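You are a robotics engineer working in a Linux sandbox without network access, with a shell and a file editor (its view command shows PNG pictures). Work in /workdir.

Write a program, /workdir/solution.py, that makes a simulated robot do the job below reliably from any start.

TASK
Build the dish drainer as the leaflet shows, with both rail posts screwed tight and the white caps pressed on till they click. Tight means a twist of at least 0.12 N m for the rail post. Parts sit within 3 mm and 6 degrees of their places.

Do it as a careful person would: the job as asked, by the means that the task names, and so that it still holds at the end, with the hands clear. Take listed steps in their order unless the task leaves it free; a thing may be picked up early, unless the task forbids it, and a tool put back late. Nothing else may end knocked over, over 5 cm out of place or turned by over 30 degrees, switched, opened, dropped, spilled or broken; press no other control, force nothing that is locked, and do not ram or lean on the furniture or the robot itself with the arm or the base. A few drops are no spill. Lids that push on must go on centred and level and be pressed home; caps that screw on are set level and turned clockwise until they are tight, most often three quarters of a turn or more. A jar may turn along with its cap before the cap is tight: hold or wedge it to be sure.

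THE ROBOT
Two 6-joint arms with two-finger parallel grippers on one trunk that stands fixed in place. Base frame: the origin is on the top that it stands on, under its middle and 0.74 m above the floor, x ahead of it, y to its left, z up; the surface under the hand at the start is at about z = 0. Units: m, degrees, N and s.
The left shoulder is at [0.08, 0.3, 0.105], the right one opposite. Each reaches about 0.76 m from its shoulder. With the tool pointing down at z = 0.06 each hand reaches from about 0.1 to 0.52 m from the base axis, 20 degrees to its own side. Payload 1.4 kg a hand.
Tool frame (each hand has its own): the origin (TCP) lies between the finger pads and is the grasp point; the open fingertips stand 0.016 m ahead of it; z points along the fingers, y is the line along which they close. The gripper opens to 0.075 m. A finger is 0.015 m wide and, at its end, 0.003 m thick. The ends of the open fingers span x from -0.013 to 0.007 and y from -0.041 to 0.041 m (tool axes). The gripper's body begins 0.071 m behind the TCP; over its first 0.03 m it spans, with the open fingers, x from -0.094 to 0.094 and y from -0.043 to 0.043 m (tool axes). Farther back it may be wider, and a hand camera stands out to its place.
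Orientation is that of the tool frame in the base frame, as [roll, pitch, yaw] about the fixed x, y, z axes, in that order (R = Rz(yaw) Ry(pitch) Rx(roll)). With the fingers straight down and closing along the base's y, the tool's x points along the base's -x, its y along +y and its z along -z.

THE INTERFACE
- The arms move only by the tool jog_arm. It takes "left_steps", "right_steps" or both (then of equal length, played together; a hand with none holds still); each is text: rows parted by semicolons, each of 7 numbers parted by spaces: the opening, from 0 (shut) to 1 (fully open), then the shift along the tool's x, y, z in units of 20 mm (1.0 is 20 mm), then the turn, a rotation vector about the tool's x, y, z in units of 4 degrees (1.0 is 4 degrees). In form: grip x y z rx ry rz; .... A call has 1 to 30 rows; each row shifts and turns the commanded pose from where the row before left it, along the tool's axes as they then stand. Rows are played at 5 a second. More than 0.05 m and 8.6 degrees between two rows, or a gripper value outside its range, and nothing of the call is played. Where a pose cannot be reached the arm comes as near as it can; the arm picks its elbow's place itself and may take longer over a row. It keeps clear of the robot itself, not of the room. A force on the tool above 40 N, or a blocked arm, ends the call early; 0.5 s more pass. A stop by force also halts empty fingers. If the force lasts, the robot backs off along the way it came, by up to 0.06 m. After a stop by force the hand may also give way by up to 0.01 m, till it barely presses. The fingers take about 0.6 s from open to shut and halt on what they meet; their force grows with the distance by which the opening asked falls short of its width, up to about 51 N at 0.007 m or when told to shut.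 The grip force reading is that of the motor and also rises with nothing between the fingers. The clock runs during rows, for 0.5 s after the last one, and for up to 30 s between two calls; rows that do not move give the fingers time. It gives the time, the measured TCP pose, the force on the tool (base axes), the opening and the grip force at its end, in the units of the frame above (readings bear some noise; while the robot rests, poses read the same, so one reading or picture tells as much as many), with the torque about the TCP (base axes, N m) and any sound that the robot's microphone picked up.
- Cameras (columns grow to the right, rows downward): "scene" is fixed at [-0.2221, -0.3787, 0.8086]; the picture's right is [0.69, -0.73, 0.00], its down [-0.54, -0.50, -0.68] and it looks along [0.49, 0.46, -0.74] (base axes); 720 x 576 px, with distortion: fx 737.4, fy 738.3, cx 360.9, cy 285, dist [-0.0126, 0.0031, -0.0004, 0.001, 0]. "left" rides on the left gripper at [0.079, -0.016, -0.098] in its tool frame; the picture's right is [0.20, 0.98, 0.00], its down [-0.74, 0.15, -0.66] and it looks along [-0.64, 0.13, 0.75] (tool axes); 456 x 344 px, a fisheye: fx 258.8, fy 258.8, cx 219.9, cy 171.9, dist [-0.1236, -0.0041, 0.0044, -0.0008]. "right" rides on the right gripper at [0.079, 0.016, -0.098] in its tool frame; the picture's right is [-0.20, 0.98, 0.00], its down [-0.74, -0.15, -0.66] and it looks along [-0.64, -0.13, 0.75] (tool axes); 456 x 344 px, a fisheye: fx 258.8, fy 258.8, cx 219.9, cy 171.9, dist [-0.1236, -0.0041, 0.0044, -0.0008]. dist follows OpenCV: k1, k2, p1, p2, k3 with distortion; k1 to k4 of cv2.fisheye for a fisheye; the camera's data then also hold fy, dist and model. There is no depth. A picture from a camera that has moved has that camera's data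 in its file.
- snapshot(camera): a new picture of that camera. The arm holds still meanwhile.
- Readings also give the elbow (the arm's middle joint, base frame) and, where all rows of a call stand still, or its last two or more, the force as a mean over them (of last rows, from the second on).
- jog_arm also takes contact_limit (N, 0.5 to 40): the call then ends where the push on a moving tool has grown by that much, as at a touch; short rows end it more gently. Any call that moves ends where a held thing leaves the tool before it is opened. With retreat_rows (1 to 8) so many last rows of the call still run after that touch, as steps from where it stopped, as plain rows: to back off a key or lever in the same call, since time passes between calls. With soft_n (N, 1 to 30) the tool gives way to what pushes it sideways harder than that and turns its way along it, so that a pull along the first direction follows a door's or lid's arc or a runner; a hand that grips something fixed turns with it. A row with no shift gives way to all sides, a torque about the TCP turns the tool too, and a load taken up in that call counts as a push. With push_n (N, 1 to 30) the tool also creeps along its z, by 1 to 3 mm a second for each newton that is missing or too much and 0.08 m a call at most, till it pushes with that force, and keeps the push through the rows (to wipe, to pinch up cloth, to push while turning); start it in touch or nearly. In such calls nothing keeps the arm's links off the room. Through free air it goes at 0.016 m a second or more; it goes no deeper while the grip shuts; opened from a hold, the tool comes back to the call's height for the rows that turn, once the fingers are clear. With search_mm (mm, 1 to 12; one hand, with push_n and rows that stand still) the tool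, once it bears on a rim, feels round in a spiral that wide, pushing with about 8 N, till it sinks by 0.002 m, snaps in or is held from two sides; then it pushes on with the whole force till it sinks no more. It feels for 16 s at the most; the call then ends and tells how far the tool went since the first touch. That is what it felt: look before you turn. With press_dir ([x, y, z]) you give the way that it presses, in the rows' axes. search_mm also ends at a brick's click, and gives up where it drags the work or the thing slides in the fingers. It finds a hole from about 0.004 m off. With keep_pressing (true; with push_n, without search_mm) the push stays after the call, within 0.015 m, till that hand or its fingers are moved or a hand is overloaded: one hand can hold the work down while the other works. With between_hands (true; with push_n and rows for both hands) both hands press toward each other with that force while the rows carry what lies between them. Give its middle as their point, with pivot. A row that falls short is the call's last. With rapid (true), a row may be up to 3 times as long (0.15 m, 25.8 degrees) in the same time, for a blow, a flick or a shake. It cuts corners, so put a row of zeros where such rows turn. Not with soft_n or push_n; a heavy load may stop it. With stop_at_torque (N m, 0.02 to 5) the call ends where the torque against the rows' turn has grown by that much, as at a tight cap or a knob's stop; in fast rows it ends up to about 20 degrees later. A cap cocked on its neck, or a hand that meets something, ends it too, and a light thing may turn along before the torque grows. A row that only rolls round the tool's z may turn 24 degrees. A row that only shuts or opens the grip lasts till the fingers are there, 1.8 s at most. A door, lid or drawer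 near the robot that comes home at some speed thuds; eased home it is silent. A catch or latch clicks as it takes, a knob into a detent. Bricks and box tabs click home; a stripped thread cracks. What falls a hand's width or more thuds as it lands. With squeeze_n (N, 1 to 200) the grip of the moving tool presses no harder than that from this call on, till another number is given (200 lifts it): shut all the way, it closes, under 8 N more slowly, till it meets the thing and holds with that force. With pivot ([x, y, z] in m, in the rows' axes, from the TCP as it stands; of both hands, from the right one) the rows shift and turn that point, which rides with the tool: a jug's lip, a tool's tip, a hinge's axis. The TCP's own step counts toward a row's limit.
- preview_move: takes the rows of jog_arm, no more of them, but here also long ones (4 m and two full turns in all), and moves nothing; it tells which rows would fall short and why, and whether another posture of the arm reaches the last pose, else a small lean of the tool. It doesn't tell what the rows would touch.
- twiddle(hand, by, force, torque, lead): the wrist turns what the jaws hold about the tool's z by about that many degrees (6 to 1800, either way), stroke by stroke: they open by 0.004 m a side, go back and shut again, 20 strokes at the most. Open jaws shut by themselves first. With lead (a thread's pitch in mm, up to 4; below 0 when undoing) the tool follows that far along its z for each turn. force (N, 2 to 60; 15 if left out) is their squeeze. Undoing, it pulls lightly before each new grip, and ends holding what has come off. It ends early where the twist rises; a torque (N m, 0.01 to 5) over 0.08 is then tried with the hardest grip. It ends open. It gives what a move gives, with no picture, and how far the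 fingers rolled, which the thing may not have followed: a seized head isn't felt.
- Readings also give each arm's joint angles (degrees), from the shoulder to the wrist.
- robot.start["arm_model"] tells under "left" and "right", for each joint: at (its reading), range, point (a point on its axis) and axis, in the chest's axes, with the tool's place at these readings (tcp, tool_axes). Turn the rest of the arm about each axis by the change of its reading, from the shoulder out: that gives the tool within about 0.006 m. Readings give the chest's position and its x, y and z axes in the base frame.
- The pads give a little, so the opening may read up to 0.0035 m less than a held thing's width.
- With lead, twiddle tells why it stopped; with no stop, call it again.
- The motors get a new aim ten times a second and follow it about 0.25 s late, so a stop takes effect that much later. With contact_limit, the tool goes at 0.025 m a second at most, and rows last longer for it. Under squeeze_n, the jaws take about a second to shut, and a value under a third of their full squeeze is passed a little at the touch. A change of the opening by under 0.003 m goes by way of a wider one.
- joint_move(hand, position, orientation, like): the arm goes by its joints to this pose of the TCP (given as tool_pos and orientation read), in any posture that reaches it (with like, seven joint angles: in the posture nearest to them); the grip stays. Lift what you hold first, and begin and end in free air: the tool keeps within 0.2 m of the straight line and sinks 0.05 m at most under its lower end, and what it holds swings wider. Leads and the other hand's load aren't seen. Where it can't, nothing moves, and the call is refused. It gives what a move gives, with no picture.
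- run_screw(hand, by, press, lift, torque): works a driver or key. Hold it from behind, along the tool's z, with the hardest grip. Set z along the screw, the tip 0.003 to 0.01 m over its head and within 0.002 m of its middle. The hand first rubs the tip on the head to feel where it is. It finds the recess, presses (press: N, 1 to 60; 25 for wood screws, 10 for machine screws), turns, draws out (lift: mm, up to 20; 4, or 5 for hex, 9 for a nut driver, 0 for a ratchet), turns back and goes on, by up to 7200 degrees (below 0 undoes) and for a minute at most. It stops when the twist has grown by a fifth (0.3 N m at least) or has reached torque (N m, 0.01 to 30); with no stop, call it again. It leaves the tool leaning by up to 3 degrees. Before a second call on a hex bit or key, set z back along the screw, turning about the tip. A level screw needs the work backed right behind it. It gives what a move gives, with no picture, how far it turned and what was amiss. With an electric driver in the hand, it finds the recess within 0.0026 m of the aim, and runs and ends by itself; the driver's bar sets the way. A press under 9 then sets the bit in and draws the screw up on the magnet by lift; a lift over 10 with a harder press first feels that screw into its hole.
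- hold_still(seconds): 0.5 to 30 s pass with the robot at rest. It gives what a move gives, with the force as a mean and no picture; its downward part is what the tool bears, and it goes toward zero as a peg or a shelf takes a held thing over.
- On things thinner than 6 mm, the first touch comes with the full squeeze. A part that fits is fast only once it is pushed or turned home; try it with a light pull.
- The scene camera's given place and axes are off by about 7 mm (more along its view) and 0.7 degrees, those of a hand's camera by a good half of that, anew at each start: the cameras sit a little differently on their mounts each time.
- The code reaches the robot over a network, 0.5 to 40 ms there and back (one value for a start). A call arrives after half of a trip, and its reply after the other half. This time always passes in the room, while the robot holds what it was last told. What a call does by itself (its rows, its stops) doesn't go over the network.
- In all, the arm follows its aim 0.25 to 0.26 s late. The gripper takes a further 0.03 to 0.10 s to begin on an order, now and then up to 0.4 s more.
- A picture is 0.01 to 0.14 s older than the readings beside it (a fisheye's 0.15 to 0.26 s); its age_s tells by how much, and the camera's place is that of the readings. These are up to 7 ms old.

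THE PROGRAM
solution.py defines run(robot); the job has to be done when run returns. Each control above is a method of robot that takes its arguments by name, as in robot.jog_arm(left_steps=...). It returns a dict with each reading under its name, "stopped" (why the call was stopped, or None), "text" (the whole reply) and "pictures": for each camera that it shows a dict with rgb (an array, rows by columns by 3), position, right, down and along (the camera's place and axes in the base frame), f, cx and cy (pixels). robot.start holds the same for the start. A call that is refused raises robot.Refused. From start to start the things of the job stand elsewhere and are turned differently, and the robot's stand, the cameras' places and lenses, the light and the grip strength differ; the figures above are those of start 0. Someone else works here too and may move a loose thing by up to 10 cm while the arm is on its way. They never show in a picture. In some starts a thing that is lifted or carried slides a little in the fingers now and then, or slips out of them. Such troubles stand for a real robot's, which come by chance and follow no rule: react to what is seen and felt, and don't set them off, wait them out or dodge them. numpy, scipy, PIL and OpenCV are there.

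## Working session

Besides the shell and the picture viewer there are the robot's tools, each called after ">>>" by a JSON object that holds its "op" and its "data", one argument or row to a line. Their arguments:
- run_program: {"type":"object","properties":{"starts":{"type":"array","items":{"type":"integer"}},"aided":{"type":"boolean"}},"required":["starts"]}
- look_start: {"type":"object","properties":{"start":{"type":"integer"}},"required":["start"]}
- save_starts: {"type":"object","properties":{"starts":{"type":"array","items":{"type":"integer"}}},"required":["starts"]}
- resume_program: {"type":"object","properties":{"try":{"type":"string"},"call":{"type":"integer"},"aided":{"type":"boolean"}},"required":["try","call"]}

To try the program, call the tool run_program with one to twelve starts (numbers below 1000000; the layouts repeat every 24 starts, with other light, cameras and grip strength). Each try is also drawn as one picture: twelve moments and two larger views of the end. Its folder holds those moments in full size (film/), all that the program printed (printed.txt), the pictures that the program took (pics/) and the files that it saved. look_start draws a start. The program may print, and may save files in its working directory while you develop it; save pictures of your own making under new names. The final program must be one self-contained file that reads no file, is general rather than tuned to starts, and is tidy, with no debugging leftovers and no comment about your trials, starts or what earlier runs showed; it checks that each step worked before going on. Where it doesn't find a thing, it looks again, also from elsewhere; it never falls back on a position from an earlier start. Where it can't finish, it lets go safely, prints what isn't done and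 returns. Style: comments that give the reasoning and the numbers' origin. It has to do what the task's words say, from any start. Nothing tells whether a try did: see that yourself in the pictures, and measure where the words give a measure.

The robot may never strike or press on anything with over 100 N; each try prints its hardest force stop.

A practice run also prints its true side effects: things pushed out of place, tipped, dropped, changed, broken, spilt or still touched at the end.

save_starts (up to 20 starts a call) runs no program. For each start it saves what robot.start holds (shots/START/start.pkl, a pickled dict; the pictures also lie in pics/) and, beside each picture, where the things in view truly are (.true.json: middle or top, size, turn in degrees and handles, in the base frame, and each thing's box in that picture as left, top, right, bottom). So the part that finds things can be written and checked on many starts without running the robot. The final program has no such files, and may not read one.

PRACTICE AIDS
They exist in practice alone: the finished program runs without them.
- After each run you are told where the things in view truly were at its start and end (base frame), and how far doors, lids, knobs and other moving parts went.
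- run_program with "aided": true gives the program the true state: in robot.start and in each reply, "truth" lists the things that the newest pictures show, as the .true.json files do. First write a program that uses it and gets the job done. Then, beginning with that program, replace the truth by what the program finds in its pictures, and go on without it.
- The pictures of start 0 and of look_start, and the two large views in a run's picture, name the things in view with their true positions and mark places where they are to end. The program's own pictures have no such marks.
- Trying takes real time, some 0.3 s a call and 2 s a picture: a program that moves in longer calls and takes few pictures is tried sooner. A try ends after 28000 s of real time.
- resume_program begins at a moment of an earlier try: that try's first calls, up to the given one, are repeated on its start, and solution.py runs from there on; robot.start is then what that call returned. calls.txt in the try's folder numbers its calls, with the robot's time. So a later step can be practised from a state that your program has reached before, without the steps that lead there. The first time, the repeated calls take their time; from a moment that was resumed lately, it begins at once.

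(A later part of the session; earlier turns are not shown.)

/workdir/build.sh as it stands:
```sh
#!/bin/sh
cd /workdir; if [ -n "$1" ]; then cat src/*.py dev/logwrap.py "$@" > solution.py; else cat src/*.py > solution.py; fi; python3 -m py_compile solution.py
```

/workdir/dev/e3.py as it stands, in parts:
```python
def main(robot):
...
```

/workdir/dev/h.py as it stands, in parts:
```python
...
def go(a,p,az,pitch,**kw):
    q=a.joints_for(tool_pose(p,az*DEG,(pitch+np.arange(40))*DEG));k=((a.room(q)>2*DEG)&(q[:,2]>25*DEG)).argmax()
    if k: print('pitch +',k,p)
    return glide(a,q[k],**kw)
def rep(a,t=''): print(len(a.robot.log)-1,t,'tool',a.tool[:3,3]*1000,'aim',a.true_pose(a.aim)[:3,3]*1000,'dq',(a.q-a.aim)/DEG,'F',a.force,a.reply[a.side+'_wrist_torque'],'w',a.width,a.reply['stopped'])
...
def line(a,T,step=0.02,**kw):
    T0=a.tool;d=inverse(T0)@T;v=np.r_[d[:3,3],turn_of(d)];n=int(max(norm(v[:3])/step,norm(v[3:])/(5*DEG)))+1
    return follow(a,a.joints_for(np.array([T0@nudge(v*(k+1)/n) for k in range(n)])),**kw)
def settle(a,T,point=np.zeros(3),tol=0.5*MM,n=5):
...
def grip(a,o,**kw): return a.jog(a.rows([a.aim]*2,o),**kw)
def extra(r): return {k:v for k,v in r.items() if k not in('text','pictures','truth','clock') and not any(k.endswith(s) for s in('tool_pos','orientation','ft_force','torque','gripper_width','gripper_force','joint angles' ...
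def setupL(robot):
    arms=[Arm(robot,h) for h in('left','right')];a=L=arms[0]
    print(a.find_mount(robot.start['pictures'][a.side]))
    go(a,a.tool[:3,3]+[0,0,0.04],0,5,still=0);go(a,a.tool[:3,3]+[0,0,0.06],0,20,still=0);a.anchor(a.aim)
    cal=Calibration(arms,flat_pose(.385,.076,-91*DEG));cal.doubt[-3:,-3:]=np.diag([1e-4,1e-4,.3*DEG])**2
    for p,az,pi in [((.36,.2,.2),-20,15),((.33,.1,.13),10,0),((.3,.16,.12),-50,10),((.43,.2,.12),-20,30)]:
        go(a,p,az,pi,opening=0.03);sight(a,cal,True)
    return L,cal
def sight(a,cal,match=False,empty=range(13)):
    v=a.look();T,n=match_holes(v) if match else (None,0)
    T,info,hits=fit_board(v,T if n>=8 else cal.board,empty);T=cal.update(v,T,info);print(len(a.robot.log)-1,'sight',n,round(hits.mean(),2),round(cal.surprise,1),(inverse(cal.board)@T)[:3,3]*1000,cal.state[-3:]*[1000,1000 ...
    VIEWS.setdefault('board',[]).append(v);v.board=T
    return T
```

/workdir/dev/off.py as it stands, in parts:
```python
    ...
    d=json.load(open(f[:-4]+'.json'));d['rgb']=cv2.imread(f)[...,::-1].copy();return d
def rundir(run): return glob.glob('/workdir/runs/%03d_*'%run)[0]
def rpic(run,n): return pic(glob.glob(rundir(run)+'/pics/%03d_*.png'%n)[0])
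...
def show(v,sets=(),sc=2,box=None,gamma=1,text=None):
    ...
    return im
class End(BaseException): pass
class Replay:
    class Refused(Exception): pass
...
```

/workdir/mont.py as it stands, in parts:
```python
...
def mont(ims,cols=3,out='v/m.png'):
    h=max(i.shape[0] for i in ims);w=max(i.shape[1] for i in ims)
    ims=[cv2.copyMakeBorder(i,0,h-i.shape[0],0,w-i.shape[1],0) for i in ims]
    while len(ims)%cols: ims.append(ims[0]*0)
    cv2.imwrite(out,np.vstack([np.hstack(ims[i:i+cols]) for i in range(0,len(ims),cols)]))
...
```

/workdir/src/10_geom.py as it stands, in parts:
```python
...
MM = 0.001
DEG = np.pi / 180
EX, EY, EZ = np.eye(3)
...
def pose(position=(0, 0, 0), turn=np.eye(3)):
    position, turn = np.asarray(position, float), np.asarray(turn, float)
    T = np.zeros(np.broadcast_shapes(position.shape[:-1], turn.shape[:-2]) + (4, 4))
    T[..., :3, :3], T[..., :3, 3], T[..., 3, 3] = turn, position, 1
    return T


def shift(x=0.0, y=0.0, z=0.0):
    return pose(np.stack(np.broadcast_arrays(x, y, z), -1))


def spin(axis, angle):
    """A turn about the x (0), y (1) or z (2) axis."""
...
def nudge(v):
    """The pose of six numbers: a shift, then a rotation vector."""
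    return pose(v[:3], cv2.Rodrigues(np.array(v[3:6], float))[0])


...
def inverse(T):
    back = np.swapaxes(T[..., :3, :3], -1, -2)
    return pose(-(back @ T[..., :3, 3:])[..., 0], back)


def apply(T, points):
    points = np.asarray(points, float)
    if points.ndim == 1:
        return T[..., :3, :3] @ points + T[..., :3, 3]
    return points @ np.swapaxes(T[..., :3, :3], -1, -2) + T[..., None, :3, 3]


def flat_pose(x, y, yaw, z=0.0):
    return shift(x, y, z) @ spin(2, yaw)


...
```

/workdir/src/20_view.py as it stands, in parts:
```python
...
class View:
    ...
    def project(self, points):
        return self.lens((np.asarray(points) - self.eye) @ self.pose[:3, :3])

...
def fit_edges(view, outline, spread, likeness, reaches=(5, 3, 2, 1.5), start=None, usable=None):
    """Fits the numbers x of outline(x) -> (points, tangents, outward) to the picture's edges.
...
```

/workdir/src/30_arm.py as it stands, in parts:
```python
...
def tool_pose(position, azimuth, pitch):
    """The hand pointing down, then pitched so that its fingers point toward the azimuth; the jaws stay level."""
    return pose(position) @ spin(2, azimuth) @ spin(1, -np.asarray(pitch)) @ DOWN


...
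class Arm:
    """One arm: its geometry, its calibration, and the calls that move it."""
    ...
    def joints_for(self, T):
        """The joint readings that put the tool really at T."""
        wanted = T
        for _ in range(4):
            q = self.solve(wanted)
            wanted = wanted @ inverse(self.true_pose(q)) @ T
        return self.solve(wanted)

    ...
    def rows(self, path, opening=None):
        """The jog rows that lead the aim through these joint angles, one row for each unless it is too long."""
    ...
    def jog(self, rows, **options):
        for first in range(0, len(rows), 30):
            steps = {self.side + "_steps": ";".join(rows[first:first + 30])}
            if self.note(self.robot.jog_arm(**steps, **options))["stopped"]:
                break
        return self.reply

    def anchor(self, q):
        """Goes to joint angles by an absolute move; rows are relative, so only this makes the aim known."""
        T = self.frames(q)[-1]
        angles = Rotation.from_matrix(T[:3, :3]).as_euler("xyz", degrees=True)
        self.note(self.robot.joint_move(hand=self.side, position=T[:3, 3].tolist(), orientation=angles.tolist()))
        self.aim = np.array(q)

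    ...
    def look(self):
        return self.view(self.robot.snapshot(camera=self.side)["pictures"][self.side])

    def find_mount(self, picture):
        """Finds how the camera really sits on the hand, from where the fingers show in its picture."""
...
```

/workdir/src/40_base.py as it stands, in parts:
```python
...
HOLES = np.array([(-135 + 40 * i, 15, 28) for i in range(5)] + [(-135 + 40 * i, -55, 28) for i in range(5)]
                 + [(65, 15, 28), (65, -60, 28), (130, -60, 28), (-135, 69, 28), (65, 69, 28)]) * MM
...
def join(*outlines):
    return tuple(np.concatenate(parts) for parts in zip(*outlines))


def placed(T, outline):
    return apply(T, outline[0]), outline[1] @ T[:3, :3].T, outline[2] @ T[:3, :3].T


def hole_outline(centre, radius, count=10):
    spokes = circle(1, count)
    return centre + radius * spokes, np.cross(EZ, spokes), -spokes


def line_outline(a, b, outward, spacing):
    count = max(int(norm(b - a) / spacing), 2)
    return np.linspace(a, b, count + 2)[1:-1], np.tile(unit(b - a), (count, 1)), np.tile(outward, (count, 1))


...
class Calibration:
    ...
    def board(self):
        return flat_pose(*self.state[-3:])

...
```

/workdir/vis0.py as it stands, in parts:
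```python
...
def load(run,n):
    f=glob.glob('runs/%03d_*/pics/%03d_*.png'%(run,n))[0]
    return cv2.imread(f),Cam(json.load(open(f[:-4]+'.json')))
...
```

View /workdir/v/m.png

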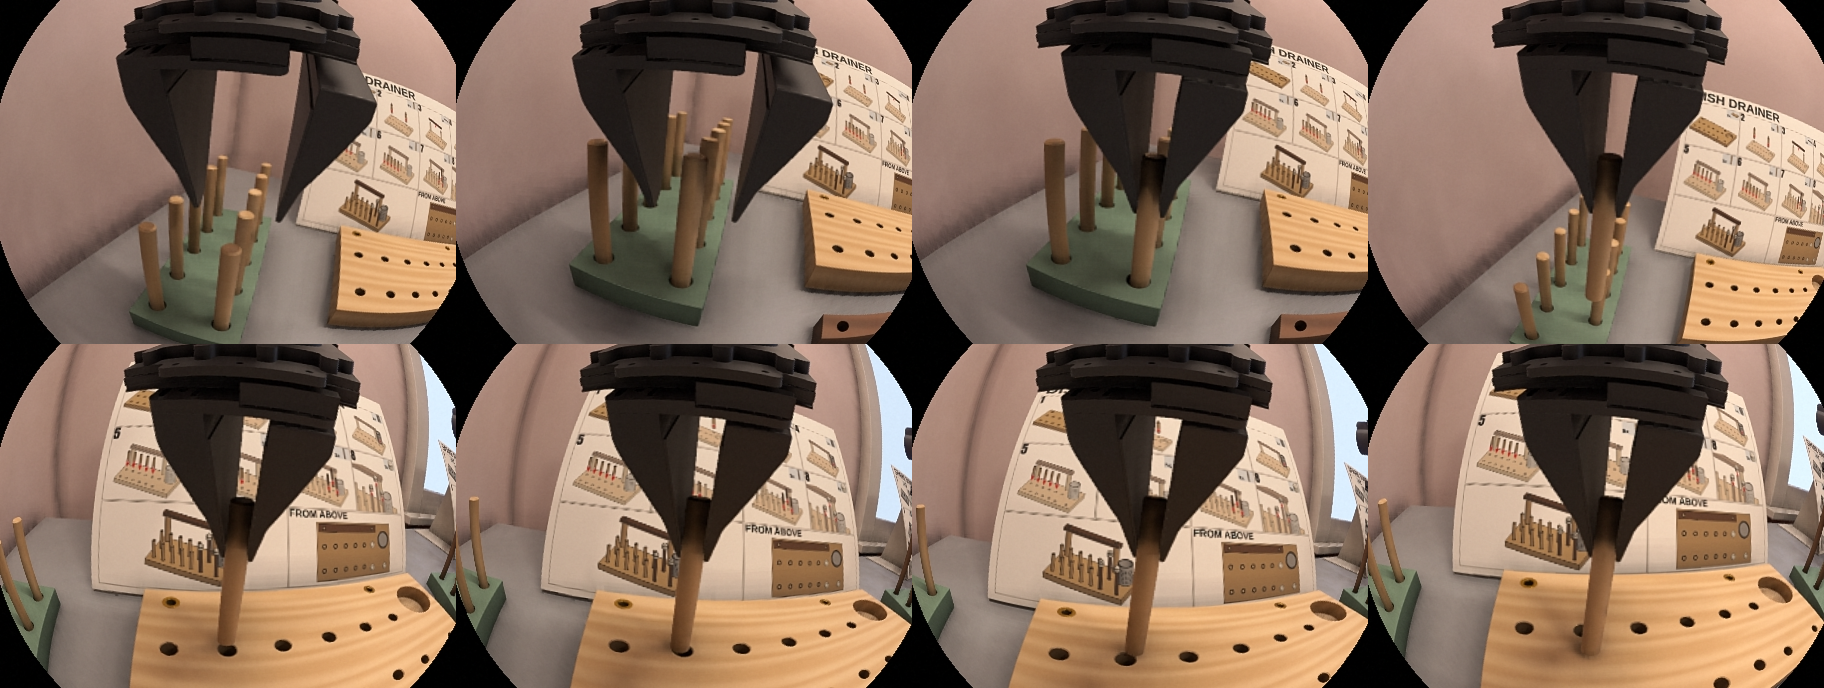

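View /workdir/v/m2.png

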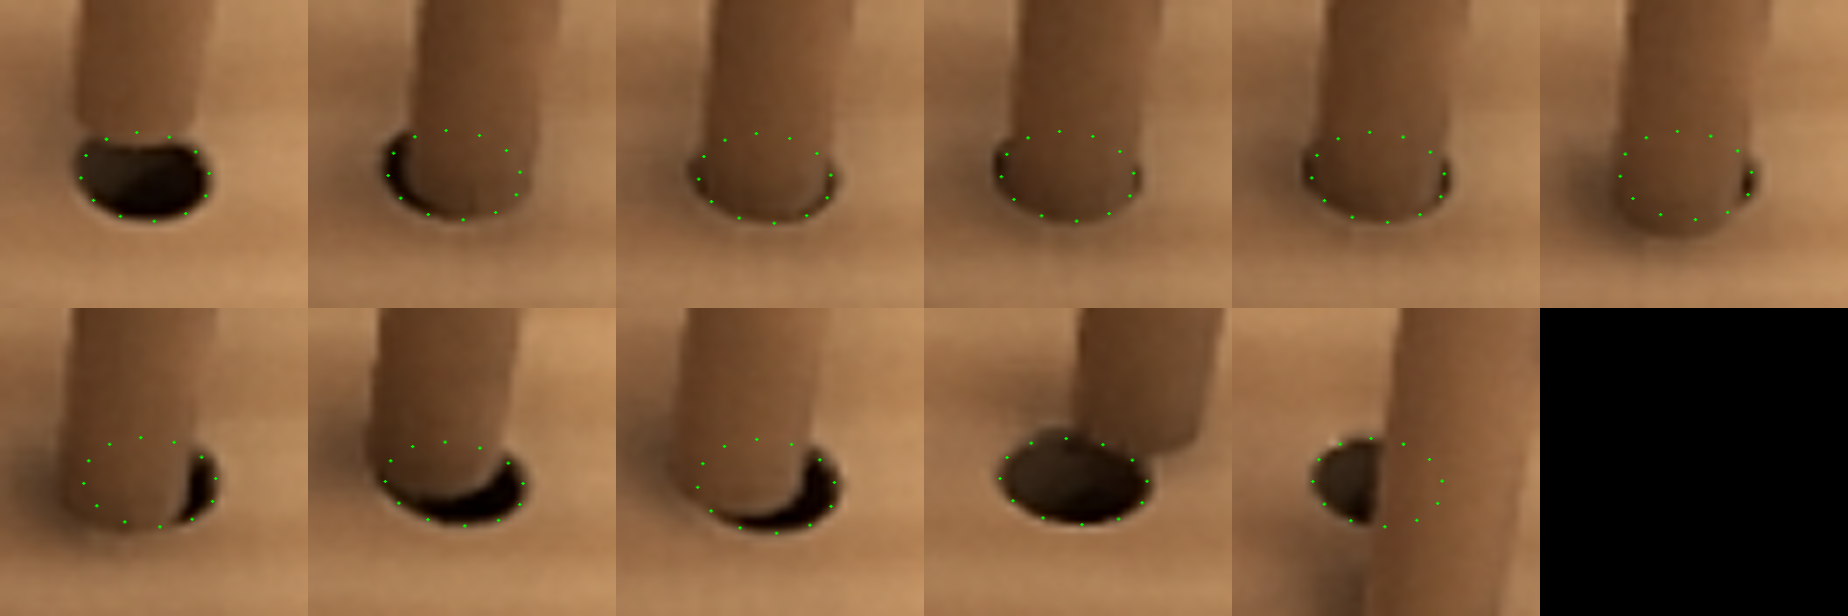

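```bash
cd /workdir; pip list 2>/dev/null | head -30; cat > src/50_parts.py <<'E'


def rod_outline(eye, T, radius, low, high, ends=(True, True), spacing=5 * MM):
    """The outline, as the eye sees it, of a cylinder about the z axis of T."""
    x, y, z = apply(inverse(T), eye)
    toward, half = np.arctan2(y, x), np.arccos(min(radius / np.hypot(x, y), 1))
    return placed(T @ spin(2, toward), rod_shape(half, z, radius, low, high, ends, spacing))


def rod_shape(half, z, radius, low, high, ends, spacing):
    parts = []
    for angle in (half, -half):
        spoke = np.array([np.cos(angle), np.sin(angle), 0])
        parts.append(line_outline(radius * spoke + low * EZ, radius * spoke + high * EZ, spoke, spacing))
    for wanted, level, way in zip(ends, (low, high), (-1, 1)):
        if wanted:
            face_shows = (z - level) * way > 0
            a = np.linspace(half, 2 * np.pi - half, 11) if face_shows else np.linspace(-half, half, 11)
            spokes = np.stack([np.cos(a), np.sin(a), 0 * a], -1)[1:-1]
            parts.append((radius * spokes + level * EZ, np.cross(EZ, spokes), 0.01 * spokes + way * EZ))
    return join(*parts)
E
cat > /tmp/a.py <<'E'
exec(open('dev/off.py').read());exec(open('dev/h.py').read());exec(open('dev/e3.py').read())
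import io,contextlib
r=Replay(10);ALL=[]
_l=Arm.look
def lk(s): v=_l(s);ALL.append(v);return v
Arm.look=lk
with contextlib.redirect_stdout(io.StringIO()):
    try: main(r)
    except End: pass
ims=[]
inh=pose([.0389,0,.068],tool_pose((0,0,0),0,30*DEG)[:3,:3].T)
for v in ALL[8:]:
    tool=v.pose@inverse(v.arm.mount);P=tool@inh
    piv=shift(z=.08)
    mv=lambda x:P@piv@nudge(np.r_[x,0])@inverse(piv)
    x,info,hits=fit_edges(v,lambda x:rod_outline(v.eye,mv(x),.006,0,.065,(True,False)),[1e-3,1e-3,1e-4,3*DEG,2*DEG],None,(4,3,2,1.5))
    Q=inverse(v.board)@mv(x)
    xh,_,_=fit_edges(v,lambda x:placed(v.board,join(*[hole_outline(HOLES[k],.0063+x[0],20) for k in(0,2)])),[1e-3],None,(2,1.5))
    print('pitch %.1f'%(np.arccos(-(inverse(v.board)@tool)[2,2])/DEG),x[:3]*1000,x[3:]/DEG,round(hits.mean(),2),'tip',v.board[:3,:3]@(Q[:3,3]-HOLES[1])*1000,'lean',v.board[:3,:3]@Q[:3,2]/DEG,'hole',6.3+xh*1000)
    o=v.project(rod_outline(v.eye,mv(x),.006,0,.095)[0]);c=o.mean(0)
    ims.append(show(v,[o],sc=4,box=(c[0]-20,c[1]-90,c[0]+20,c[1]+100)))
mont(ims,11)
E
python3 /tmp/a.py
```

```text
pitch 29.7 [ 0.14  0.15 -0.  ] [ 0.1  -0.26] 0.94 tip [2.21 1.49 9.5 ] lean [-0.1  -0.09 57.3 ] hole [6.26]
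pitch 30.2 [ 0.15  0.04 -0.  ] [ 0.23 -0.03] 0.91 tip [-0.93 -1.18  0.72] lean [-0.32 -0.12 57.29] hole [6.27]
pitch 30.1 [ 0.08  0.08 -0.  ] [0.16 0.39] 0.91 tip [-0.93  0.48  0.61] lean [-0.03 -0.22 57.3 ] hole [6.21]
pitch 30.1 [ 0.06  0.06 -0.  ] [0.26 0.45] 0.91 tip [-1.19  0.13  0.49] lean [ 0.24 -0.51 57.29] hole [6.25]
pitch 30.1 [-0.08  0.1  -0.  ] [0.19 0.95] 0.91 tip [-0.95  0.46  0.57] lean [ 0.87 -0.46 57.29] hole [6.27]
pitch 30.4 [-0.1   0.06 -0.  ] [0.31 1.25] 0.97 tip [-3.52  1.74  0.61] lean [ 0.86 -0.7  57.29] hole [6.23]
pitch 30.3 [-0.14  0.12 -0.  ] [0.26 1.3 ] 0.94 tip [-1.68  3.16  0.54] lean [ 0.84 -0.61 57.29] hole [6.29]
pitch 39.0 [-0.3  -0.02 -0.  ] [0.72 1.49] 0.86 tip [8.38 0.58 0.74] lean [-6.56  2.99 56.84] hole [6.2]
pitch 30.4 [-0.69  0.09 -0.01] [0.13 4.08] 1.0 tip [1.86 2.57 0.02] lean [ 3.33 -1.2  57.19] hole [6.24]
pitch 41.3 [-0.63 -0.01 -0.  ] [0.9  2.88] 0.74 tip [15.71 -8.31  0.63] lean [-8.36  1.25 56.67] hole [6.19]
pitch 28.8 [-0.71 -0.17 -0.  ] [1.08 3.19] 0.77 tip [-13.62  -3.57  -0.18] lean [ 4.15 -1.35 57.13] hole [6.24]
```

View /workdir/v/m.png

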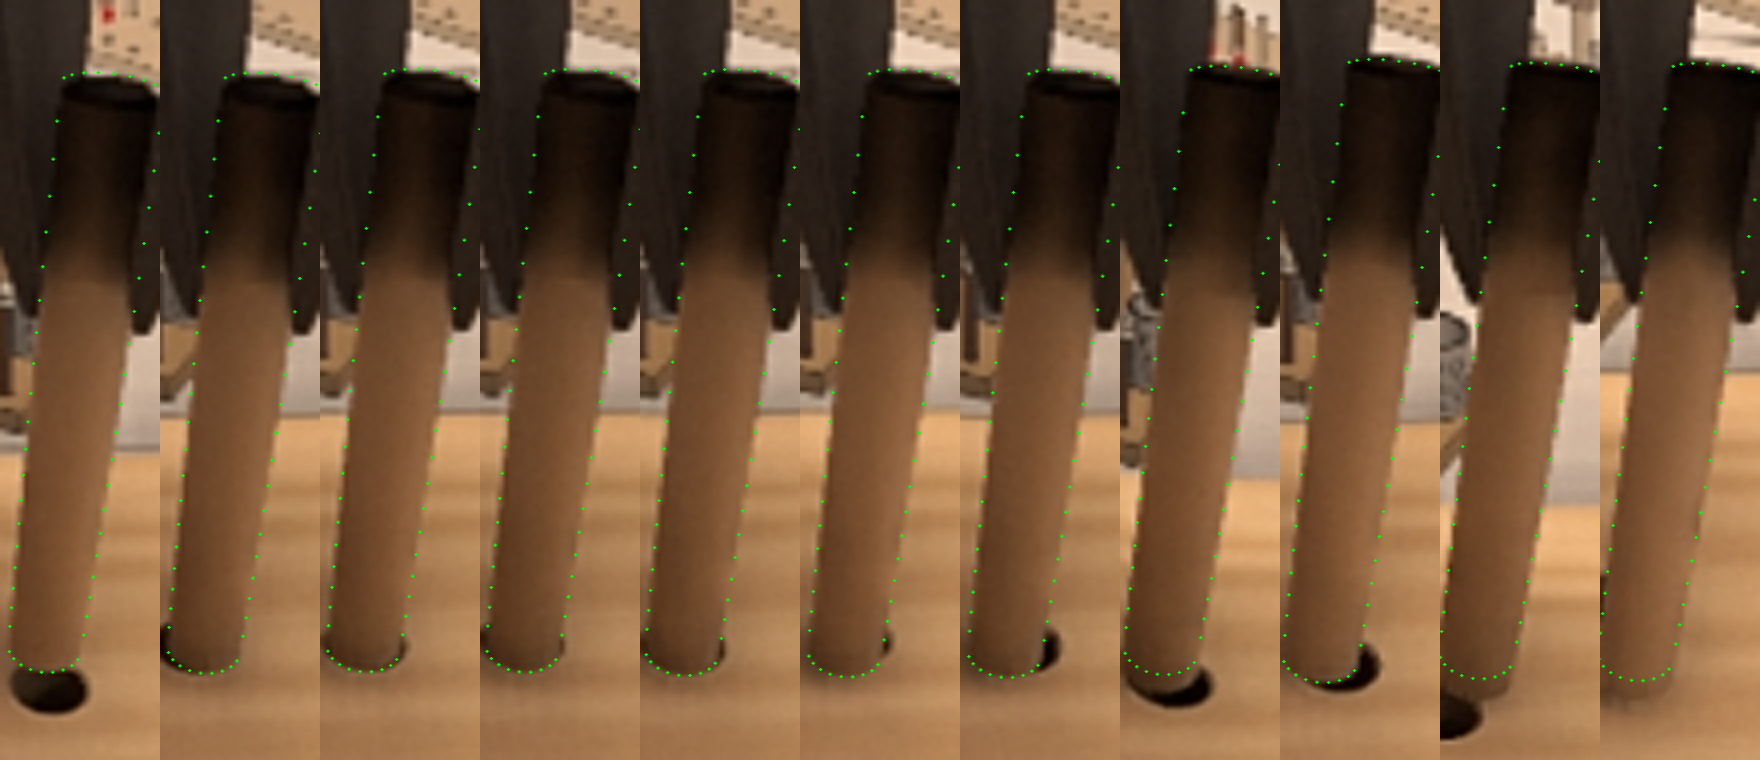

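```bash
cd /workdir; sed -n 20,30p runs/010*/calls.txt | cut -c1-150; cat > dev/logwrap.py <<'E'


import pickle, time, sys, os, glob, json, traceback
np.set_printoptions(precision=2, suppress=True, linewidth=200)
RESUME = None
def load_log(d):
    out = []
    with open(d + '/log.pkl', 'rb') as f:
        try:
            while True: out.append(pickle.load(f))
        except EOFError: pass
    if isinstance(out[0], list):
        out = out[0]; fs = sorted(glob.glob(d + '/pics/*.png'), key=lambda f: int(os.path.basename(f).split('_')[0]))
        def P(f): return dict(json.load(open(f[:-4] + '.json')), rgb=np.fromfile(f, np.uint8))
        out[0][2]['pictures'] = {f.split('_')[-1][:-4]: P(f) for f in fs[:3]}; fs = fs[3:]
        for e in out:
            if e[0] == 'snapshot': e[2]['pictures'] = {e[1]['camera']: P(fs.pop(0))}
    return out
def pack(r): return dict(r, pictures={k: dict(p, rgb=cv2.imencode('.png', np.asarray(p['rgb'])[..., ::-1])[1]) for k, p in r.get('pictures', {}).items()})
def unpack(r): return dict(r, pictures={k: dict(p, rgb=cv2.imdecode(p['rgb'], 1)[..., ::-1].copy()) for k, p in r.get('pictures', {}).items()})
class End(BaseException): pass
class Logged:
    """Logs calls; first replays `past` (a loaded log)."""
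    def __init__(s, robot, past=()):
        s.r = robot; s.past = past; s.log = []; s.f = open('log.pkl', 'wb') if robot else None
        s.Refused = robot.Refused if robot else type('Refused', (Exception,), {})
        s.start = unpack(past[0][2]) if past else robot.start
        s.add(past[0] if past else ('start', {}, pack(robot.start)))
    def add(s, e):
        s.log.append(e)
        if s.f: pickle.dump(e, s.f); s.f.flush()
    def __getattr__(s, name):
        if name.startswith('__'): raise AttributeError(name)
        def call(**kw):
            if len(s.log) < len(s.past):
                e = s.past[len(s.log)]; assert e[0] == name, (len(s.log), e[0], name); s.add(e)
                if isinstance(e[2], str): raise s.Refused(e[2])
                if len(s.log) == len(s.past): print('--- live from here')
                return unpack(e[2])
            if not s.r: raise End()
            t = time.time()
            try: r = getattr(s.r, name)(**kw)
            except s.Refused as e:
                s.add((name, kw, str(e))); raise
            s.add((name, kw, dict(pack(r), real=time.time() - t)))
            return r
        return call
def run(robot):
    out = sys.stdout; sys.stdout = open('out.txt', 'w', buffering=1); t = time.time()
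    try: main(Logged(robot, load_log('/workdir/runs/' + RESUME[0])[:RESUME[1] + 1] if RESUME else ()))
    except Exception: traceback.print_exc(file=sys.stdout); raise
    finally: print('real', round(time.time() - t), 'cpu', round(time.process_time())); sys.stdout.close(); sys.stdout = out
E
python3 - <<'E'
s=open('/workdir/dev/off.py').read()
a=s.index('class End(');b=s.index('def v8')
s=s[:a]+'''exec(open('/workdir/dev/logwrap.py').read())
def Replay(run,upto=10**9): return Logged(None,load_log(rundir(run))[:upto+1])
'''+s[b:]
s=s.replace("def rundir(run): return glob.glob('/workdir/runs/%03d_*'%run)[0]","def rundir(run): return glob.glob('/workdir/runs/%03d_*'%run)[0] if isinstance(run,int) else '/workdir/runs/'+run")
open('/workdir/dev/off.py','w').write(s)
E
cat > dev/e4.py <<'E'
RESUME=('010_start0',25)
def main(robot):
    L,cal=setupL(robot)
    go(L,(.3,.26,.15),10,20,opening=.04)
    peg=flat_pose(.260,.326,0,.006);G=tool_pose(apply(peg,np.array([0,0,.080])),10*DEG,30*DEG)
    line(L,shift(z=.05)@G,still=3);L.look();settle(L,G,tol=1*MM);L.look();grip(L,0);rep(L,'gripped');inhand=inverse(L.tool)@peg;tip=inhand[:3,3].copy();print('tip',tip*1000);tip[1]=0
    L.look();line(L,shift(z=.03)@G,step=.006,still=0);line(L,shift(z=.11)@G,still=3);rep(L,'lifted');L.look()
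    def over(B,k,dx,dy,dz,tilt=0):
        T=tool_pose((0,0,0),-20*DEG,(30-tilt)*DEG);T[:3,3]=apply(B,HOLES[k])+apply(spin(2,-20*DEG),np.array([dx,dy,dz])*MM)-T[:3,:3]@tip;return T
    def where(t): print(len(robot.log)-1,t,'TIP',apply(spin(2,20*DEG),apply(L.tool,tip)-apply(B,HOLES[1]))*1000,'tilt %.1f'%(30-np.arccos(-L.tool[2,2])/DEG),'F',L.force,'dq',(L.q-L.aim)/DEG,L.reply.get('sound'))
    line(L,over(cal.board,1,0,0,80),still=0);line(L,over(cal.board,1,0,0,10),still=3);B=sight(L,cal)
    tip=tip+np.array([0,0,.8])*MM
    def play(P,still=1): L.jog(L.rows(list(L.joints_for(np.array([over(B,1,*p) for p in P+P[-1:]*still])))))
    for tilt,dy in((12,0),(12,2),(-12,0),(-12,-2)):
        s=np.sign(tilt)
        line(L,over(B,1,-2.5*s,dy,5,tilt));where(('start',tilt,dy))
        line(L,over(B,1,-2.5*s,dy,-3,tilt),step=.003);where('down')
        play([(x*s,dy,-10,tilt) for x in(0,2,4,6,8,10)]);where('drag');L.look()
        play([(8*s,dy+w,-12,tilt*f) for f,w in zip((.8,.6,.4,.2,0,0),(4,-4,4,-4,4,0))]);where('upright')
        play([(0,dy,z,0) for z in(-15,-20,-25)]);where('push');L.look()
        play([(0,0,z,0) for z in(-10,0,10,20)]);where('up')
E
./build.sh dev/h.py dev/e4.py
```

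```text
20 23.1 s jog_arm
21 25.2 s jog_arm
22 25.2 s snapshot
23 28.0 s jog_arm
24 29.9 s jog_arm
25 29.9 s snapshot
26 30.9 s jog_arm
27 31.8 s jog_arm
28 32.7 s jog_arm
29 33.7 s jog_arm
30 34.6 s jog_arm
```

>>> {"op": "resume_program", "data": {
  "try": "010_start0",
  "call": 25
}}

```text
start 0: the program ran to its end; ended at 69 s after 32 calls; force stops 0; side effects: dd peg5 is still touched; picture: runs/011_start0/film.png
truly, at the start (base frame, m): drainer base middle [0.385, 0.076, 0.014], turned -91.0 degrees; plate peg middle [0.253, 0.38, 0.054], turned -83.0 degrees; plate peg middle [0.298, 0.385, 0.054], turned -83.0 degrees; plate peg middle [0.343, 0.391, 0.054], turned -83.0 degrees; plate peg middle [0.387, 0.397, 0.054], turned -83.0 degrees; plate peg middle [0.432, 0.403, 0.054], turned -83.0 degrees; plate peg middle [0.26, 0.326, 0.054], turned -83.0 degrees; plate peg middle [0.305, 0.332, 0.054], turned -83.0 degrees; plate peg middle [0.349, 0.338, 0.054], turned -83.0 degrees; plate peg middle [0.394, 0.343, 0.054], turned -83.0 degrees; plate peg middle [0.439, 0.349, 0.054], turned -83.0 degrees; glass peg middle [0.34, -0.137, 0.074], turned -110.0 degrees; glass peg middle [0.387, -0.154, 0.074], turned -110.0 degrees; glass peg middle [0.434, -0.171, 0.074], turned -110.0 degrees; cloth rail middle [0.245, 0.108, 0.008], turned -92.0 degrees; cutlery cup middle [0.045, -0.093, 0.05], turned 99.0 degrees
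truly, at the end (base frame, m): drainer base middle [0.385, 0.076, 0.014], turned -91.0 degrees; plate peg middle [0.253, 0.38, 0.054], turned -83.0 degrees; plate peg middle [0.298, 0.385, 0.054], turned -83.0 degrees; plate peg middle [0.342, 0.391, 0.054], turned -83.0 degrees; plate peg middle [0.387, 0.397, 0.054], turned -83.0 degrees; plate peg middle [0.432, 0.403, 0.054], turned -83.0 degrees; plate peg middle [0.398, 0.171, 0.087], turned -114.0 degrees; plate peg middle [0.305, 0.332, 0.054], turned -83.0 degrees; plate peg middle [0.349, 0.337, 0.054], turned -83.0 degrees; plate peg middle [0.394, 0.343, 0.054], turned -83.0 degrees; plate peg middle [0.439, 0.349, 0.054], turned -83.0 degrees; glass peg middle [0.34, -0.137, 0.074], turned -110.0 degrees; glass peg middle [0.387, -0.154, 0.074], turned -110.0 degrees; glass peg middle [0.434, -0.171, 0.074], turned -110.0 degrees; cloth rail middle [0.245, 0.108, 0.008], turned -92.0 degrees; cutlery cup middle [0.045, -0.093, 0.05], turned 99.0 degrees
```

```bash
cd /workdir; ls -d runs/011*; sed -n '/live from/,$p' runs/011*/out.txt; tail -3 runs/011*/out.txt
```

```text
runs/011_start0
--- live from here
25 sight 0 0.95 11.3 [ 0.94 -0.89 -0.28] [385.    76.   -90.87]
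26 ('start', 12, 0) TIP [-2.98 -1.67  7.03] tilt 12.0 F [-4.5  2.3 -3.1] dq [ 0.06 -0.87  0.57 -0.22  0.65 -0.31] None
27 down TIP [-3.95 -0.01  0.23] tilt 12.2 F [ 1.3 -0.7  6.2] dq [-0.24 -0.89 -1.59  1.65  0.54  0.55] None
28 drag TIP [-1.61  0.02 -0.28] tilt 12.7 F [-5.5  2.1  1.5] dq [ 0.01 -1.83  0.07  2.47 -0.01  0.13] None
30 upright TIP [ 2.    1.08 -2.45] tilt 0.5 F [1.  0.1 2.2] dq [ 0.15 -1.07 -1.26  2.81  0.01 -0.01] None
31 push TIP [  1.4    0.14 -17.57] tilt -0.1 F [ 2.1 -2.   5.6] dq [-0.01 -0.15 -1.53  1.58  0.08  0.02] None
33 up TIP [-3.23  1.51 10.57] tilt 1.3 F [-0.7 -0.1 -3.3] dq [ 0.1   0.9   0.83 -0.43  0.19  0.06] None
34 ('start', 12, 2) TIP [-2.48  2.43  6.76] tilt 11.8 F [-5.4  0.8 -2.1] dq [-0.23 -1.02  0.83 -0.54  0.63  0.64] None
35 down TIP [-4.    2.38 -0.06] tilt 12.0 F [ 1.1 -1.9  4.8] dq [-0.15 -1.13 -1.21  1.32  0.58  0.46] None
36 drag TIP [ 1.5   2.36 -4.52] tilt 12.5 F [-5.5  1.8 -0.5] dq [ 0.08 -1.34  0.43  1.42 -0.04  0.07] None
38 upright TIP [  1.92   2.22 -12.16] tilt 2.0 F [ 3.3 -0.6  1.6] dq [ 0.14  0.89 -1.52  2.6  -0.17  0.05] None
39 push TIP [  1.95   2.03 -17.62] tilt 0.1 F [ 2.5 -0.9  4.9] dq [ 0.2   0.17 -1.91  1.82 -0.26  0.03] None
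41 up TIP [-3.42  1.6  11.17] tilt 1.3 F [-0.2  0.5 -2.9] dq [ 0.38  0.84  0.77 -0.32 -0.31 -0.26] None
42 ('start', -12, 0) TIP [-1.76  0.98  2.95] tilt -11.1 F [ 3.2 -0.4  1.1] dq [ 0.56  0.87 -1.08  1.69 -0.85 -0.77] None
43 down TIP [0.   0.4  0.31] tilt -11.6 F [-1.4  0.8  7.8] dq [ 0.46 -1.09 -1.75  2.22 -0.78 -0.66] None
44 drag TIP [ 1.94  1.12 -1.26] tilt -13.7 F [ 4.3 -1.2  1.2] dq [ 0.44  0.66 -1.49 -0.84 -0.37 -0.27] None
46 upright TIP [ 1.51  2.22 -5.65] tilt -2.6 F [-2.9  1.2 -3.5] dq [ 0.37 -1.04  0.49 -2.05 -0.05 -0.31] None
47 push TIP [  1.79   1.68 -16.72] tilt -0.9 F [-1.4  0.2  0.8] dq [ 0.17 -0.98 -0.62  0.7   0.12 -0.16] None
49 up TIP [-0.3   1.66 14.59] tilt 0.4 F [-2.   0.8 -3.2] dq [ 0.15  0.45  0.65 -0.7   0.11 -0.18] None
50 ('start', -12, -2) TIP [-0.04 -0.19  4.67] tilt -11.3 F [ 3.9 -0.6  1.7] dq [ 0.68  0.98 -1.44  1.74 -0.84 -0.81] None
51 down TIP [ 0.73 -0.82  0.31] tilt -11.6 F [-0.4  1.8  5.7] dq [ 0.34 -0.91 -1.9   2.2  -0.38 -0.58] None
52 drag TIP [ 2.52  0.86 -2.08] tilt -13.3 F [ 4.6 -2.3  0.8] dq [ 0.33  1.17 -1.87 -0.63  0.26 -0.27] None
54 upright TIP [ 1.67  1.16 -7.69] tilt -2.3 F [-3.   0.5 -2.2] dq [ 0.25 -0.58  0.4  -2.1   0.38 -0.29] None
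55 push TIP [  2.09   1.39 -16.17] tilt -0.7 F [-0.4  0.5  1.4] dq [ 0.26 -0.71 -1.08  1.11  0.38 -0.24] None
57 up TIP [-2.88  1.96 12.01] tilt 1.0 F [-1.  -0.5 -2.1] dq [ 0.04  0.62  0.87 -0.48  0.39  0.02] None
real 55 cpu 2
55 push TIP [  2.09   1.39 -16.17] tilt -0.7 F [-0.4  0.5  1.4] dq [ 0.26 -0.71 -1.08  1.11  0.38 -0.24] None
57 up TIP [-2.88  1.96 12.01] tilt 1.0 F [-1.  -0.5 -2.1] dq [ 0.04  0.62  0.87 -0.48  0.39  0.02] None
real 55 cpu 2
```

```bash
cd /workdir
python3 - <<'E'
s=open('/workdir/dev/e4.py').read()
s=s[:s.index("    for tilt,dy in")]+'''    tilt,dy,s=-12,1,-1
    line(L,over(B,1,-2.5*s,dy,5,tilt));where(('start',tilt,dy))
    line(L,over(B,1,-2.5*s,dy,-3,tilt),step=.003);where('down')
    play([(x*s,dy,-10,tilt) for x in(0,3,6,9)]+[(8*s,dy+w,-12,tilt*f) for f,w in zip((.8,.6,.4,.2,0,0),(4,-4,4,-4,4,0))]);where('upright')
    for z in (-25,-30,-35,-40,-45,-50,-55,-60,-30,-15,-10,-5,0,5): play([(1.5,1.5,z,0)],2);where(('push',z));print(extra(L.reply))
    L.look()
    for z in (-10,-30,-50,-22): play([(1.5,1.5,z,0)],2);where(('push',z));print(extra(L.reply))
    grip(L,.03);play([(0,0,z,0) for z in (0,20,40)]);sight(L,cal)
    go(L,(.34,.265,.14),-5,5,opening=0);go(L,(.37,.265,.028),-5,5)
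    for y in(.25,.24,.23,.22,.21,.2,.19): go(L,(.37,y,.028),-5,5,step=.004,still=1);rep(L,'push')
    go(L,(.37,.265,.03),-5,5);go(L,(.34,.265,.14),-5,5,opening=.03);go(L,(.33,.2,.17),-20,15);sight(L,cal,True);go(L,(.3,.3,.2),0,15,still=0)
    a=R=cal.arms[1];a.find_mount(robot.start['pictures'][a.side])
    go(a,a.tool[:3,3]+[0,0,0.04],0,5,still=0);go(a,a.tool[:3,3]+[0,0,0.06],0,20,still=0);a.anchor(a.aim)
    for p,az,pi in [((.25,-.1,.23),50,20),((.28,.02,.15),40,10),((.35,0.06,.2),70,25),((.42,.02,.18),40,25)]:
        go(a,p,az,pi,opening=0.045);sight(a,cal,True)
    go(R,(.35,0,.23),40,25,still=0)
    post=flat_pose(.387,-.154,np.arctan2(-34,94))@shift(-.035,-.05,.024)
    G=tool_pose(apply(post,np.array([0,0,.095])),20*DEG,40*DEG)
    line(R,shift(z=.1)@G,still=3);R.look();line(R,G);line(R,G);grip(R,0);rep(R,'gripped');R.look();inhand=inverse(R.tool)@post
    line(R,shift(z=.03)@G,step=.006,still=3);R.look();line(R,shift(z=.15)@G,still=3);R.look()
    P=tool_pose(apply(cal.board,HOLES[14])+[0,0,.095],40*DEG,40*DEG)
    line(R,shift(-.06,-.05,.146)@P,still=0);line(R,shift(z=.03)@P,still=3);B=sight(R,cal)
    more(robot,L,R,cal,inhand,B)
def more(*a): pass
'''
open('/workdir/dev/e5.py','w').write(s)
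E
./build.sh dev/h.py dev/e5.py
```

```text
(no output)
```

>>> {"op": "resume_program", "data": {
  "try": "010_start0",
  "call": 25
}}

```text
start 0: the program ran to its end; ended at 110 s after 64 calls; force stops 0; side effects: dd post0 is still touched; picture: runs/012_start0/film.png
truly, at the start (base frame, m): drainer base middle [0.385, 0.076, 0.014], turned -91.0 degrees; plate peg middle [0.253, 0.38, 0.054], turned -83.0 degrees; plate peg middle [0.298, 0.385, 0.054], turned -83.0 degrees; plate peg middle [0.343, 0.391, 0.054], turned -83.0 degrees; plate peg middle [0.387, 0.397, 0.054], turned -83.0 degrees; plate peg middle [0.432, 0.403, 0.054], turned -83.0 degrees; plate peg middle [0.26, 0.326, 0.054], turned -83.0 degrees; plate peg middle [0.305, 0.332, 0.054], turned -83.0 degrees; plate peg middle [0.349, 0.338, 0.054], turned -83.0 degrees; plate peg middle [0.394, 0.343, 0.054], turned -83.0 degrees; plate peg middle [0.439, 0.349, 0.054], turned -83.0 degrees; glass peg middle [0.34, -0.137, 0.074], turned -110.0 degrees; glass peg middle [0.387, -0.154, 0.074], turned -110.0 degrees; glass peg middle [0.434, -0.171, 0.074], turned -110.0 degrees; cloth rail middle [0.245, 0.108, 0.008], turned -92.0 degrees; cutlery cup middle [0.045, -0.093, 0.05], turned 99.0 degrees
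truly, at the end (base frame, m): drainer base middle [0.376, 0.068, 0.014], turned -88.0 degrees; plate peg middle [0.253, 0.38, 0.054], turned -83.0 degrees; plate peg middle [0.298, 0.385, 0.054], turned -83.0 degrees; plate peg middle [0.342, 0.391, 0.054], turned -83.0 degrees; plate peg middle [0.387, 0.397, 0.054], turned -83.0 degrees; plate peg middle [0.432, 0.403, 0.054], turned -83.0 degrees; plate peg middle [0.387, 0.163, 0.058], turned -121.0 degrees; plate peg middle [0.305, 0.332, 0.054], turned -83.0 degrees; plate peg middle [0.349, 0.337, 0.054], turned -83.0 degrees; plate peg middle [0.394, 0.343, 0.054], turned -83.0 degrees; plate peg middle [0.439, 0.349, 0.054], turned -83.0 degrees; glass peg middle [0.339, -0.14, 0.074], turned -108.0 degrees; glass peg middle [0.387, -0.156, 0.074], turned -109.0 degrees; glass peg middle [0.434, -0.172, 0.074], turned -108.0 degrees; cloth rail middle [0.245, 0.108, 0.008], turned -92.0 degrees; cutlery cup middle [0.045, -0.093, 0.05], turned 99.0 degrees
```

```bash
cd /workdir; sed -n '/live from/,$p' runs/012*/out.txt | grep -v '^{"left joints allow[^,]*, -1[0-9.]*\]}$'; python3 mont.py 12 1 4 1-200
```

```text
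--- live from here
25 sight 0 0.95 11.3 [ 0.94 -0.89 -0.28] [385.    76.   -90.87]
26 ('start', -12, 1) TIP [-0.26  0.55  5.86] tilt -11.0 F [ 3.7 -1.   0.9] dq [ 0.27  1.22 -2.06  2.43 -0.62 -0.41] None
27 down TIP [-0.66  0.7   0.93] tilt -12.0 F [ 1.9 -0.7  2.8] dq [ 0.14  0.32 -1.22  1.88 -0.46 -0.24] None
28 upright TIP [ 0.56  2.15 -6.13] tilt -2.4 F [-2.6  0.1 -1.3] dq [ 0.07 -0.99  0.47 -1.87  0.26  0.04] None
29 ('push', -25) TIP [  0.69   1.99 -18.11] tilt -0.8 F [-3.5  1.9  1.5] dq [-0.08 -1.37  0.06  0.51  0.29  0.14] None
30 ('push', -30) TIP [  0.85   1.84 -18.31] tilt -0.8 F [-2.   0.3  3.5] dq [-0.1  -1.58 -0.85  1.63  0.3   0.16] None
31 ('push', -35) TIP [  1.46   2.01 -18.72] tilt -0.9 F [-3.7  0.4  6.4] dq [-0.06 -1.82 -1.64  2.56  0.29  0.12] None
32 ('push', -40) TIP [  1.77   2.02 -19.02] tilt -0.9 F [-4.   0.8  8.9] dq [-0.05 -2.03 -2.52  3.66  0.28  0.12] None
33 ('push', -45) TIP [  2.56   2.11 -19.24] tilt -1.1 F [-4.   1.6 12.8] dq [-0.03 -2.39 -3.21  4.5   0.28  0.09] None
34 ('push', -50) TIP [  4.19   2.19 -19.64] tilt -1.7 F [-4.6  1.  16.4] dq [ 0.03 -3.02 -3.45  4.76  0.24  0.11] None
35 ('push', -55) TIP [  6.18   1.65 -20.16] tilt -2.6 F [-6.   1.1 18.2] dq [-0.03 -3.9  -3.28  4.58  0.22  0.12] None
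36 ('push', -60) TIP [ 10.27   1.87 -20.74] tilt -3.5 F [-6.8  1.6 18.8] dq [-0.01 -4.33 -3.54  4.36  0.25  0.07] None
37 ('push', -30) TIP [ 11.09   2.21 -18.97] tilt -3.1 F [-4.1  2.   1.1] dq [-0.01 -1.81  0.41 -1.71  0.27  0.01] None
38 ('push', -15) TIP [  8.03   2.18 -17.42] tilt -1.9 F [-1.7  1.1 -5.8] dq [-0.05 -0.56  1.81 -3.15  0.27 -0.  ] None
39 ('push', -10) TIP [  2.7    1.65 -16.75] tilt -0.6 F [-1.9  1.2 -6.1] dq [-0.02 -0.15  1.92 -2.37  0.04 -0.07] None
40 ('push', -5) TIP [ -3.19   0.73 -15.9 ] tilt 0.5 F [-3.5  0.4 -7.1] dq [-0.02 -0.09  2.44 -1.86 -0.22 -0.03] None
41 ('push', 0) TIP [ -6.61  -0.07 -12.24] tilt 1.4 F [-3.8  0.1 -7.9] dq [ 0.02  0.17  2.2  -0.99 -0.48 -0.03] None
42 ('push', 5) TIP [-7.97 -0.34 -8.46] tilt 1.8 F [-4.   0.8 -8.5] dq [ 0.05  0.31  2.21 -0.75 -0.62 -0.05] None
44 ('push', -10) TIP [ -8.51  -0.01 -11.54] tilt 1.9 F [ 1.2 -1.1 -4.1] dq [ 0.06 -0.02 -0.23  2.11 -0.53 -0.05] None
45 ('push', -30) TIP [ -8.32  -0.54 -15.81] tilt 1.2 F [-1.4 -1.5  9.2] dq [ 0.02 -1.49 -2.18  4.83 -0.57 -0.05] None
46 ('push', -50) TIP [ -7.    -0.94 -20.29] tilt -0.1 F [-6.4  1.2 18.4] dq [-0.01 -3.7  -3.2   6.76 -0.59 -0.06] None
47 ('push', -22) TIP [ -7.16  -0.56 -18.56] tilt 0.5 F [-6.   2.1  0.4] dq [ 0.06 -1.51  0.56  1.41 -0.66 -0.1 ] None
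50 sight 0 0.14 6.6 [-0.08 -2.12  3.06] [381.87  78.85 -95.06]
53 push tool [370.51 252.08  35.32] aim [370. 250.  28.] dq [ 0.45 -1.22 -0.27  0.67 -0.25 -0.72] F [-2.   0.8  0.9] [0.01, 0.02, -0.04] w 0.0 None
54 push tool [368.27 242.08  33.51] aim [370. 240.  28.] dq [ 0.45 -1.23  0.21  0.56 -0.39 -0.73] F [-2.1  1.8 -0.5] [-0.03, 0.02, -0.03] w 0.0 None
55 push tool [368.04 239.98  33.14] aim [370. 230.  28.] dq [ 0.81 -1.56  0.72  0.41  1.48 -0.99] F [-5.   3.   1.5] [-0.02, -0.08, -0.04] w 0.0 None
56 push tool [367.93 239.1   33.42] aim [370. 220.  28.] dq [ 1.41 -1.42  0.58  1.11  3.2  -1.58] F [-4.1  5.1  1. ] [-0.04, -0.06, -0.02] w 0.0 None
57 push tool [368.14 238.33  33.67] aim [370. 210.  28.] dq [ 1.96 -1.46  0.71  1.52  5.07 -2.  ] F [-3.9  9.1  2.1] [-0.05, -0.04, 0.04] w 0.0 None
58 push tool [367.47 233.33  34.36] aim [370. 200.  28.] dq [ 1.97 -1.68  0.95  1.9   6.47 -2.18] F [-4.   9.6  1.2] [-0.06, -0.05, 0.06] w 0.0 None
59 push tool [367.1  227.64  35.68] aim [370. 190.  28.] dq [ 2.22 -1.6   0.67  2.81  7.17 -2.48] F [-3.8 10.5  2.2] [-0.03, -0.04, 0.04] w 0.0 None
63 sight 14 1.0 1.8 [-0.16 -0.19 -0.46] [376.06  67.22 -87.76]
69 sight 13 0.99 1.4 [ 0.05 -0.02  0.03] [376.09  67.21 -87.77]
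71 sight 12 0.99 2.8 [-0.07 -0.12  0.09] [376.17  67.24 -87.69]
pitch + 1 (0.35, 0.06, 0.2)
73 sight 9 0.98 2.2 [ 0.12 -0.2   0.16] [376.13  67.25 -87.73]
75 sight 9 0.97 8.0 [-0.3   0.92  0.01] [376.13  67.23 -87.72]
81 gripped tool [ 337.28 -191.17  116.9 ] aim [ 335.63 -189.36  118.26] dq [-0.72  1.05 -0.83  0.73  0.7   0.7 ] F [3.6 0.4 1.7] [-0.03, 0.05, 0.07] w 0.0206 None
89 sight 0 0.92 17.7 [-1.45 -0.68 -0.12] [376.22  67.26 -87.67]
real 102 cpu 2
```

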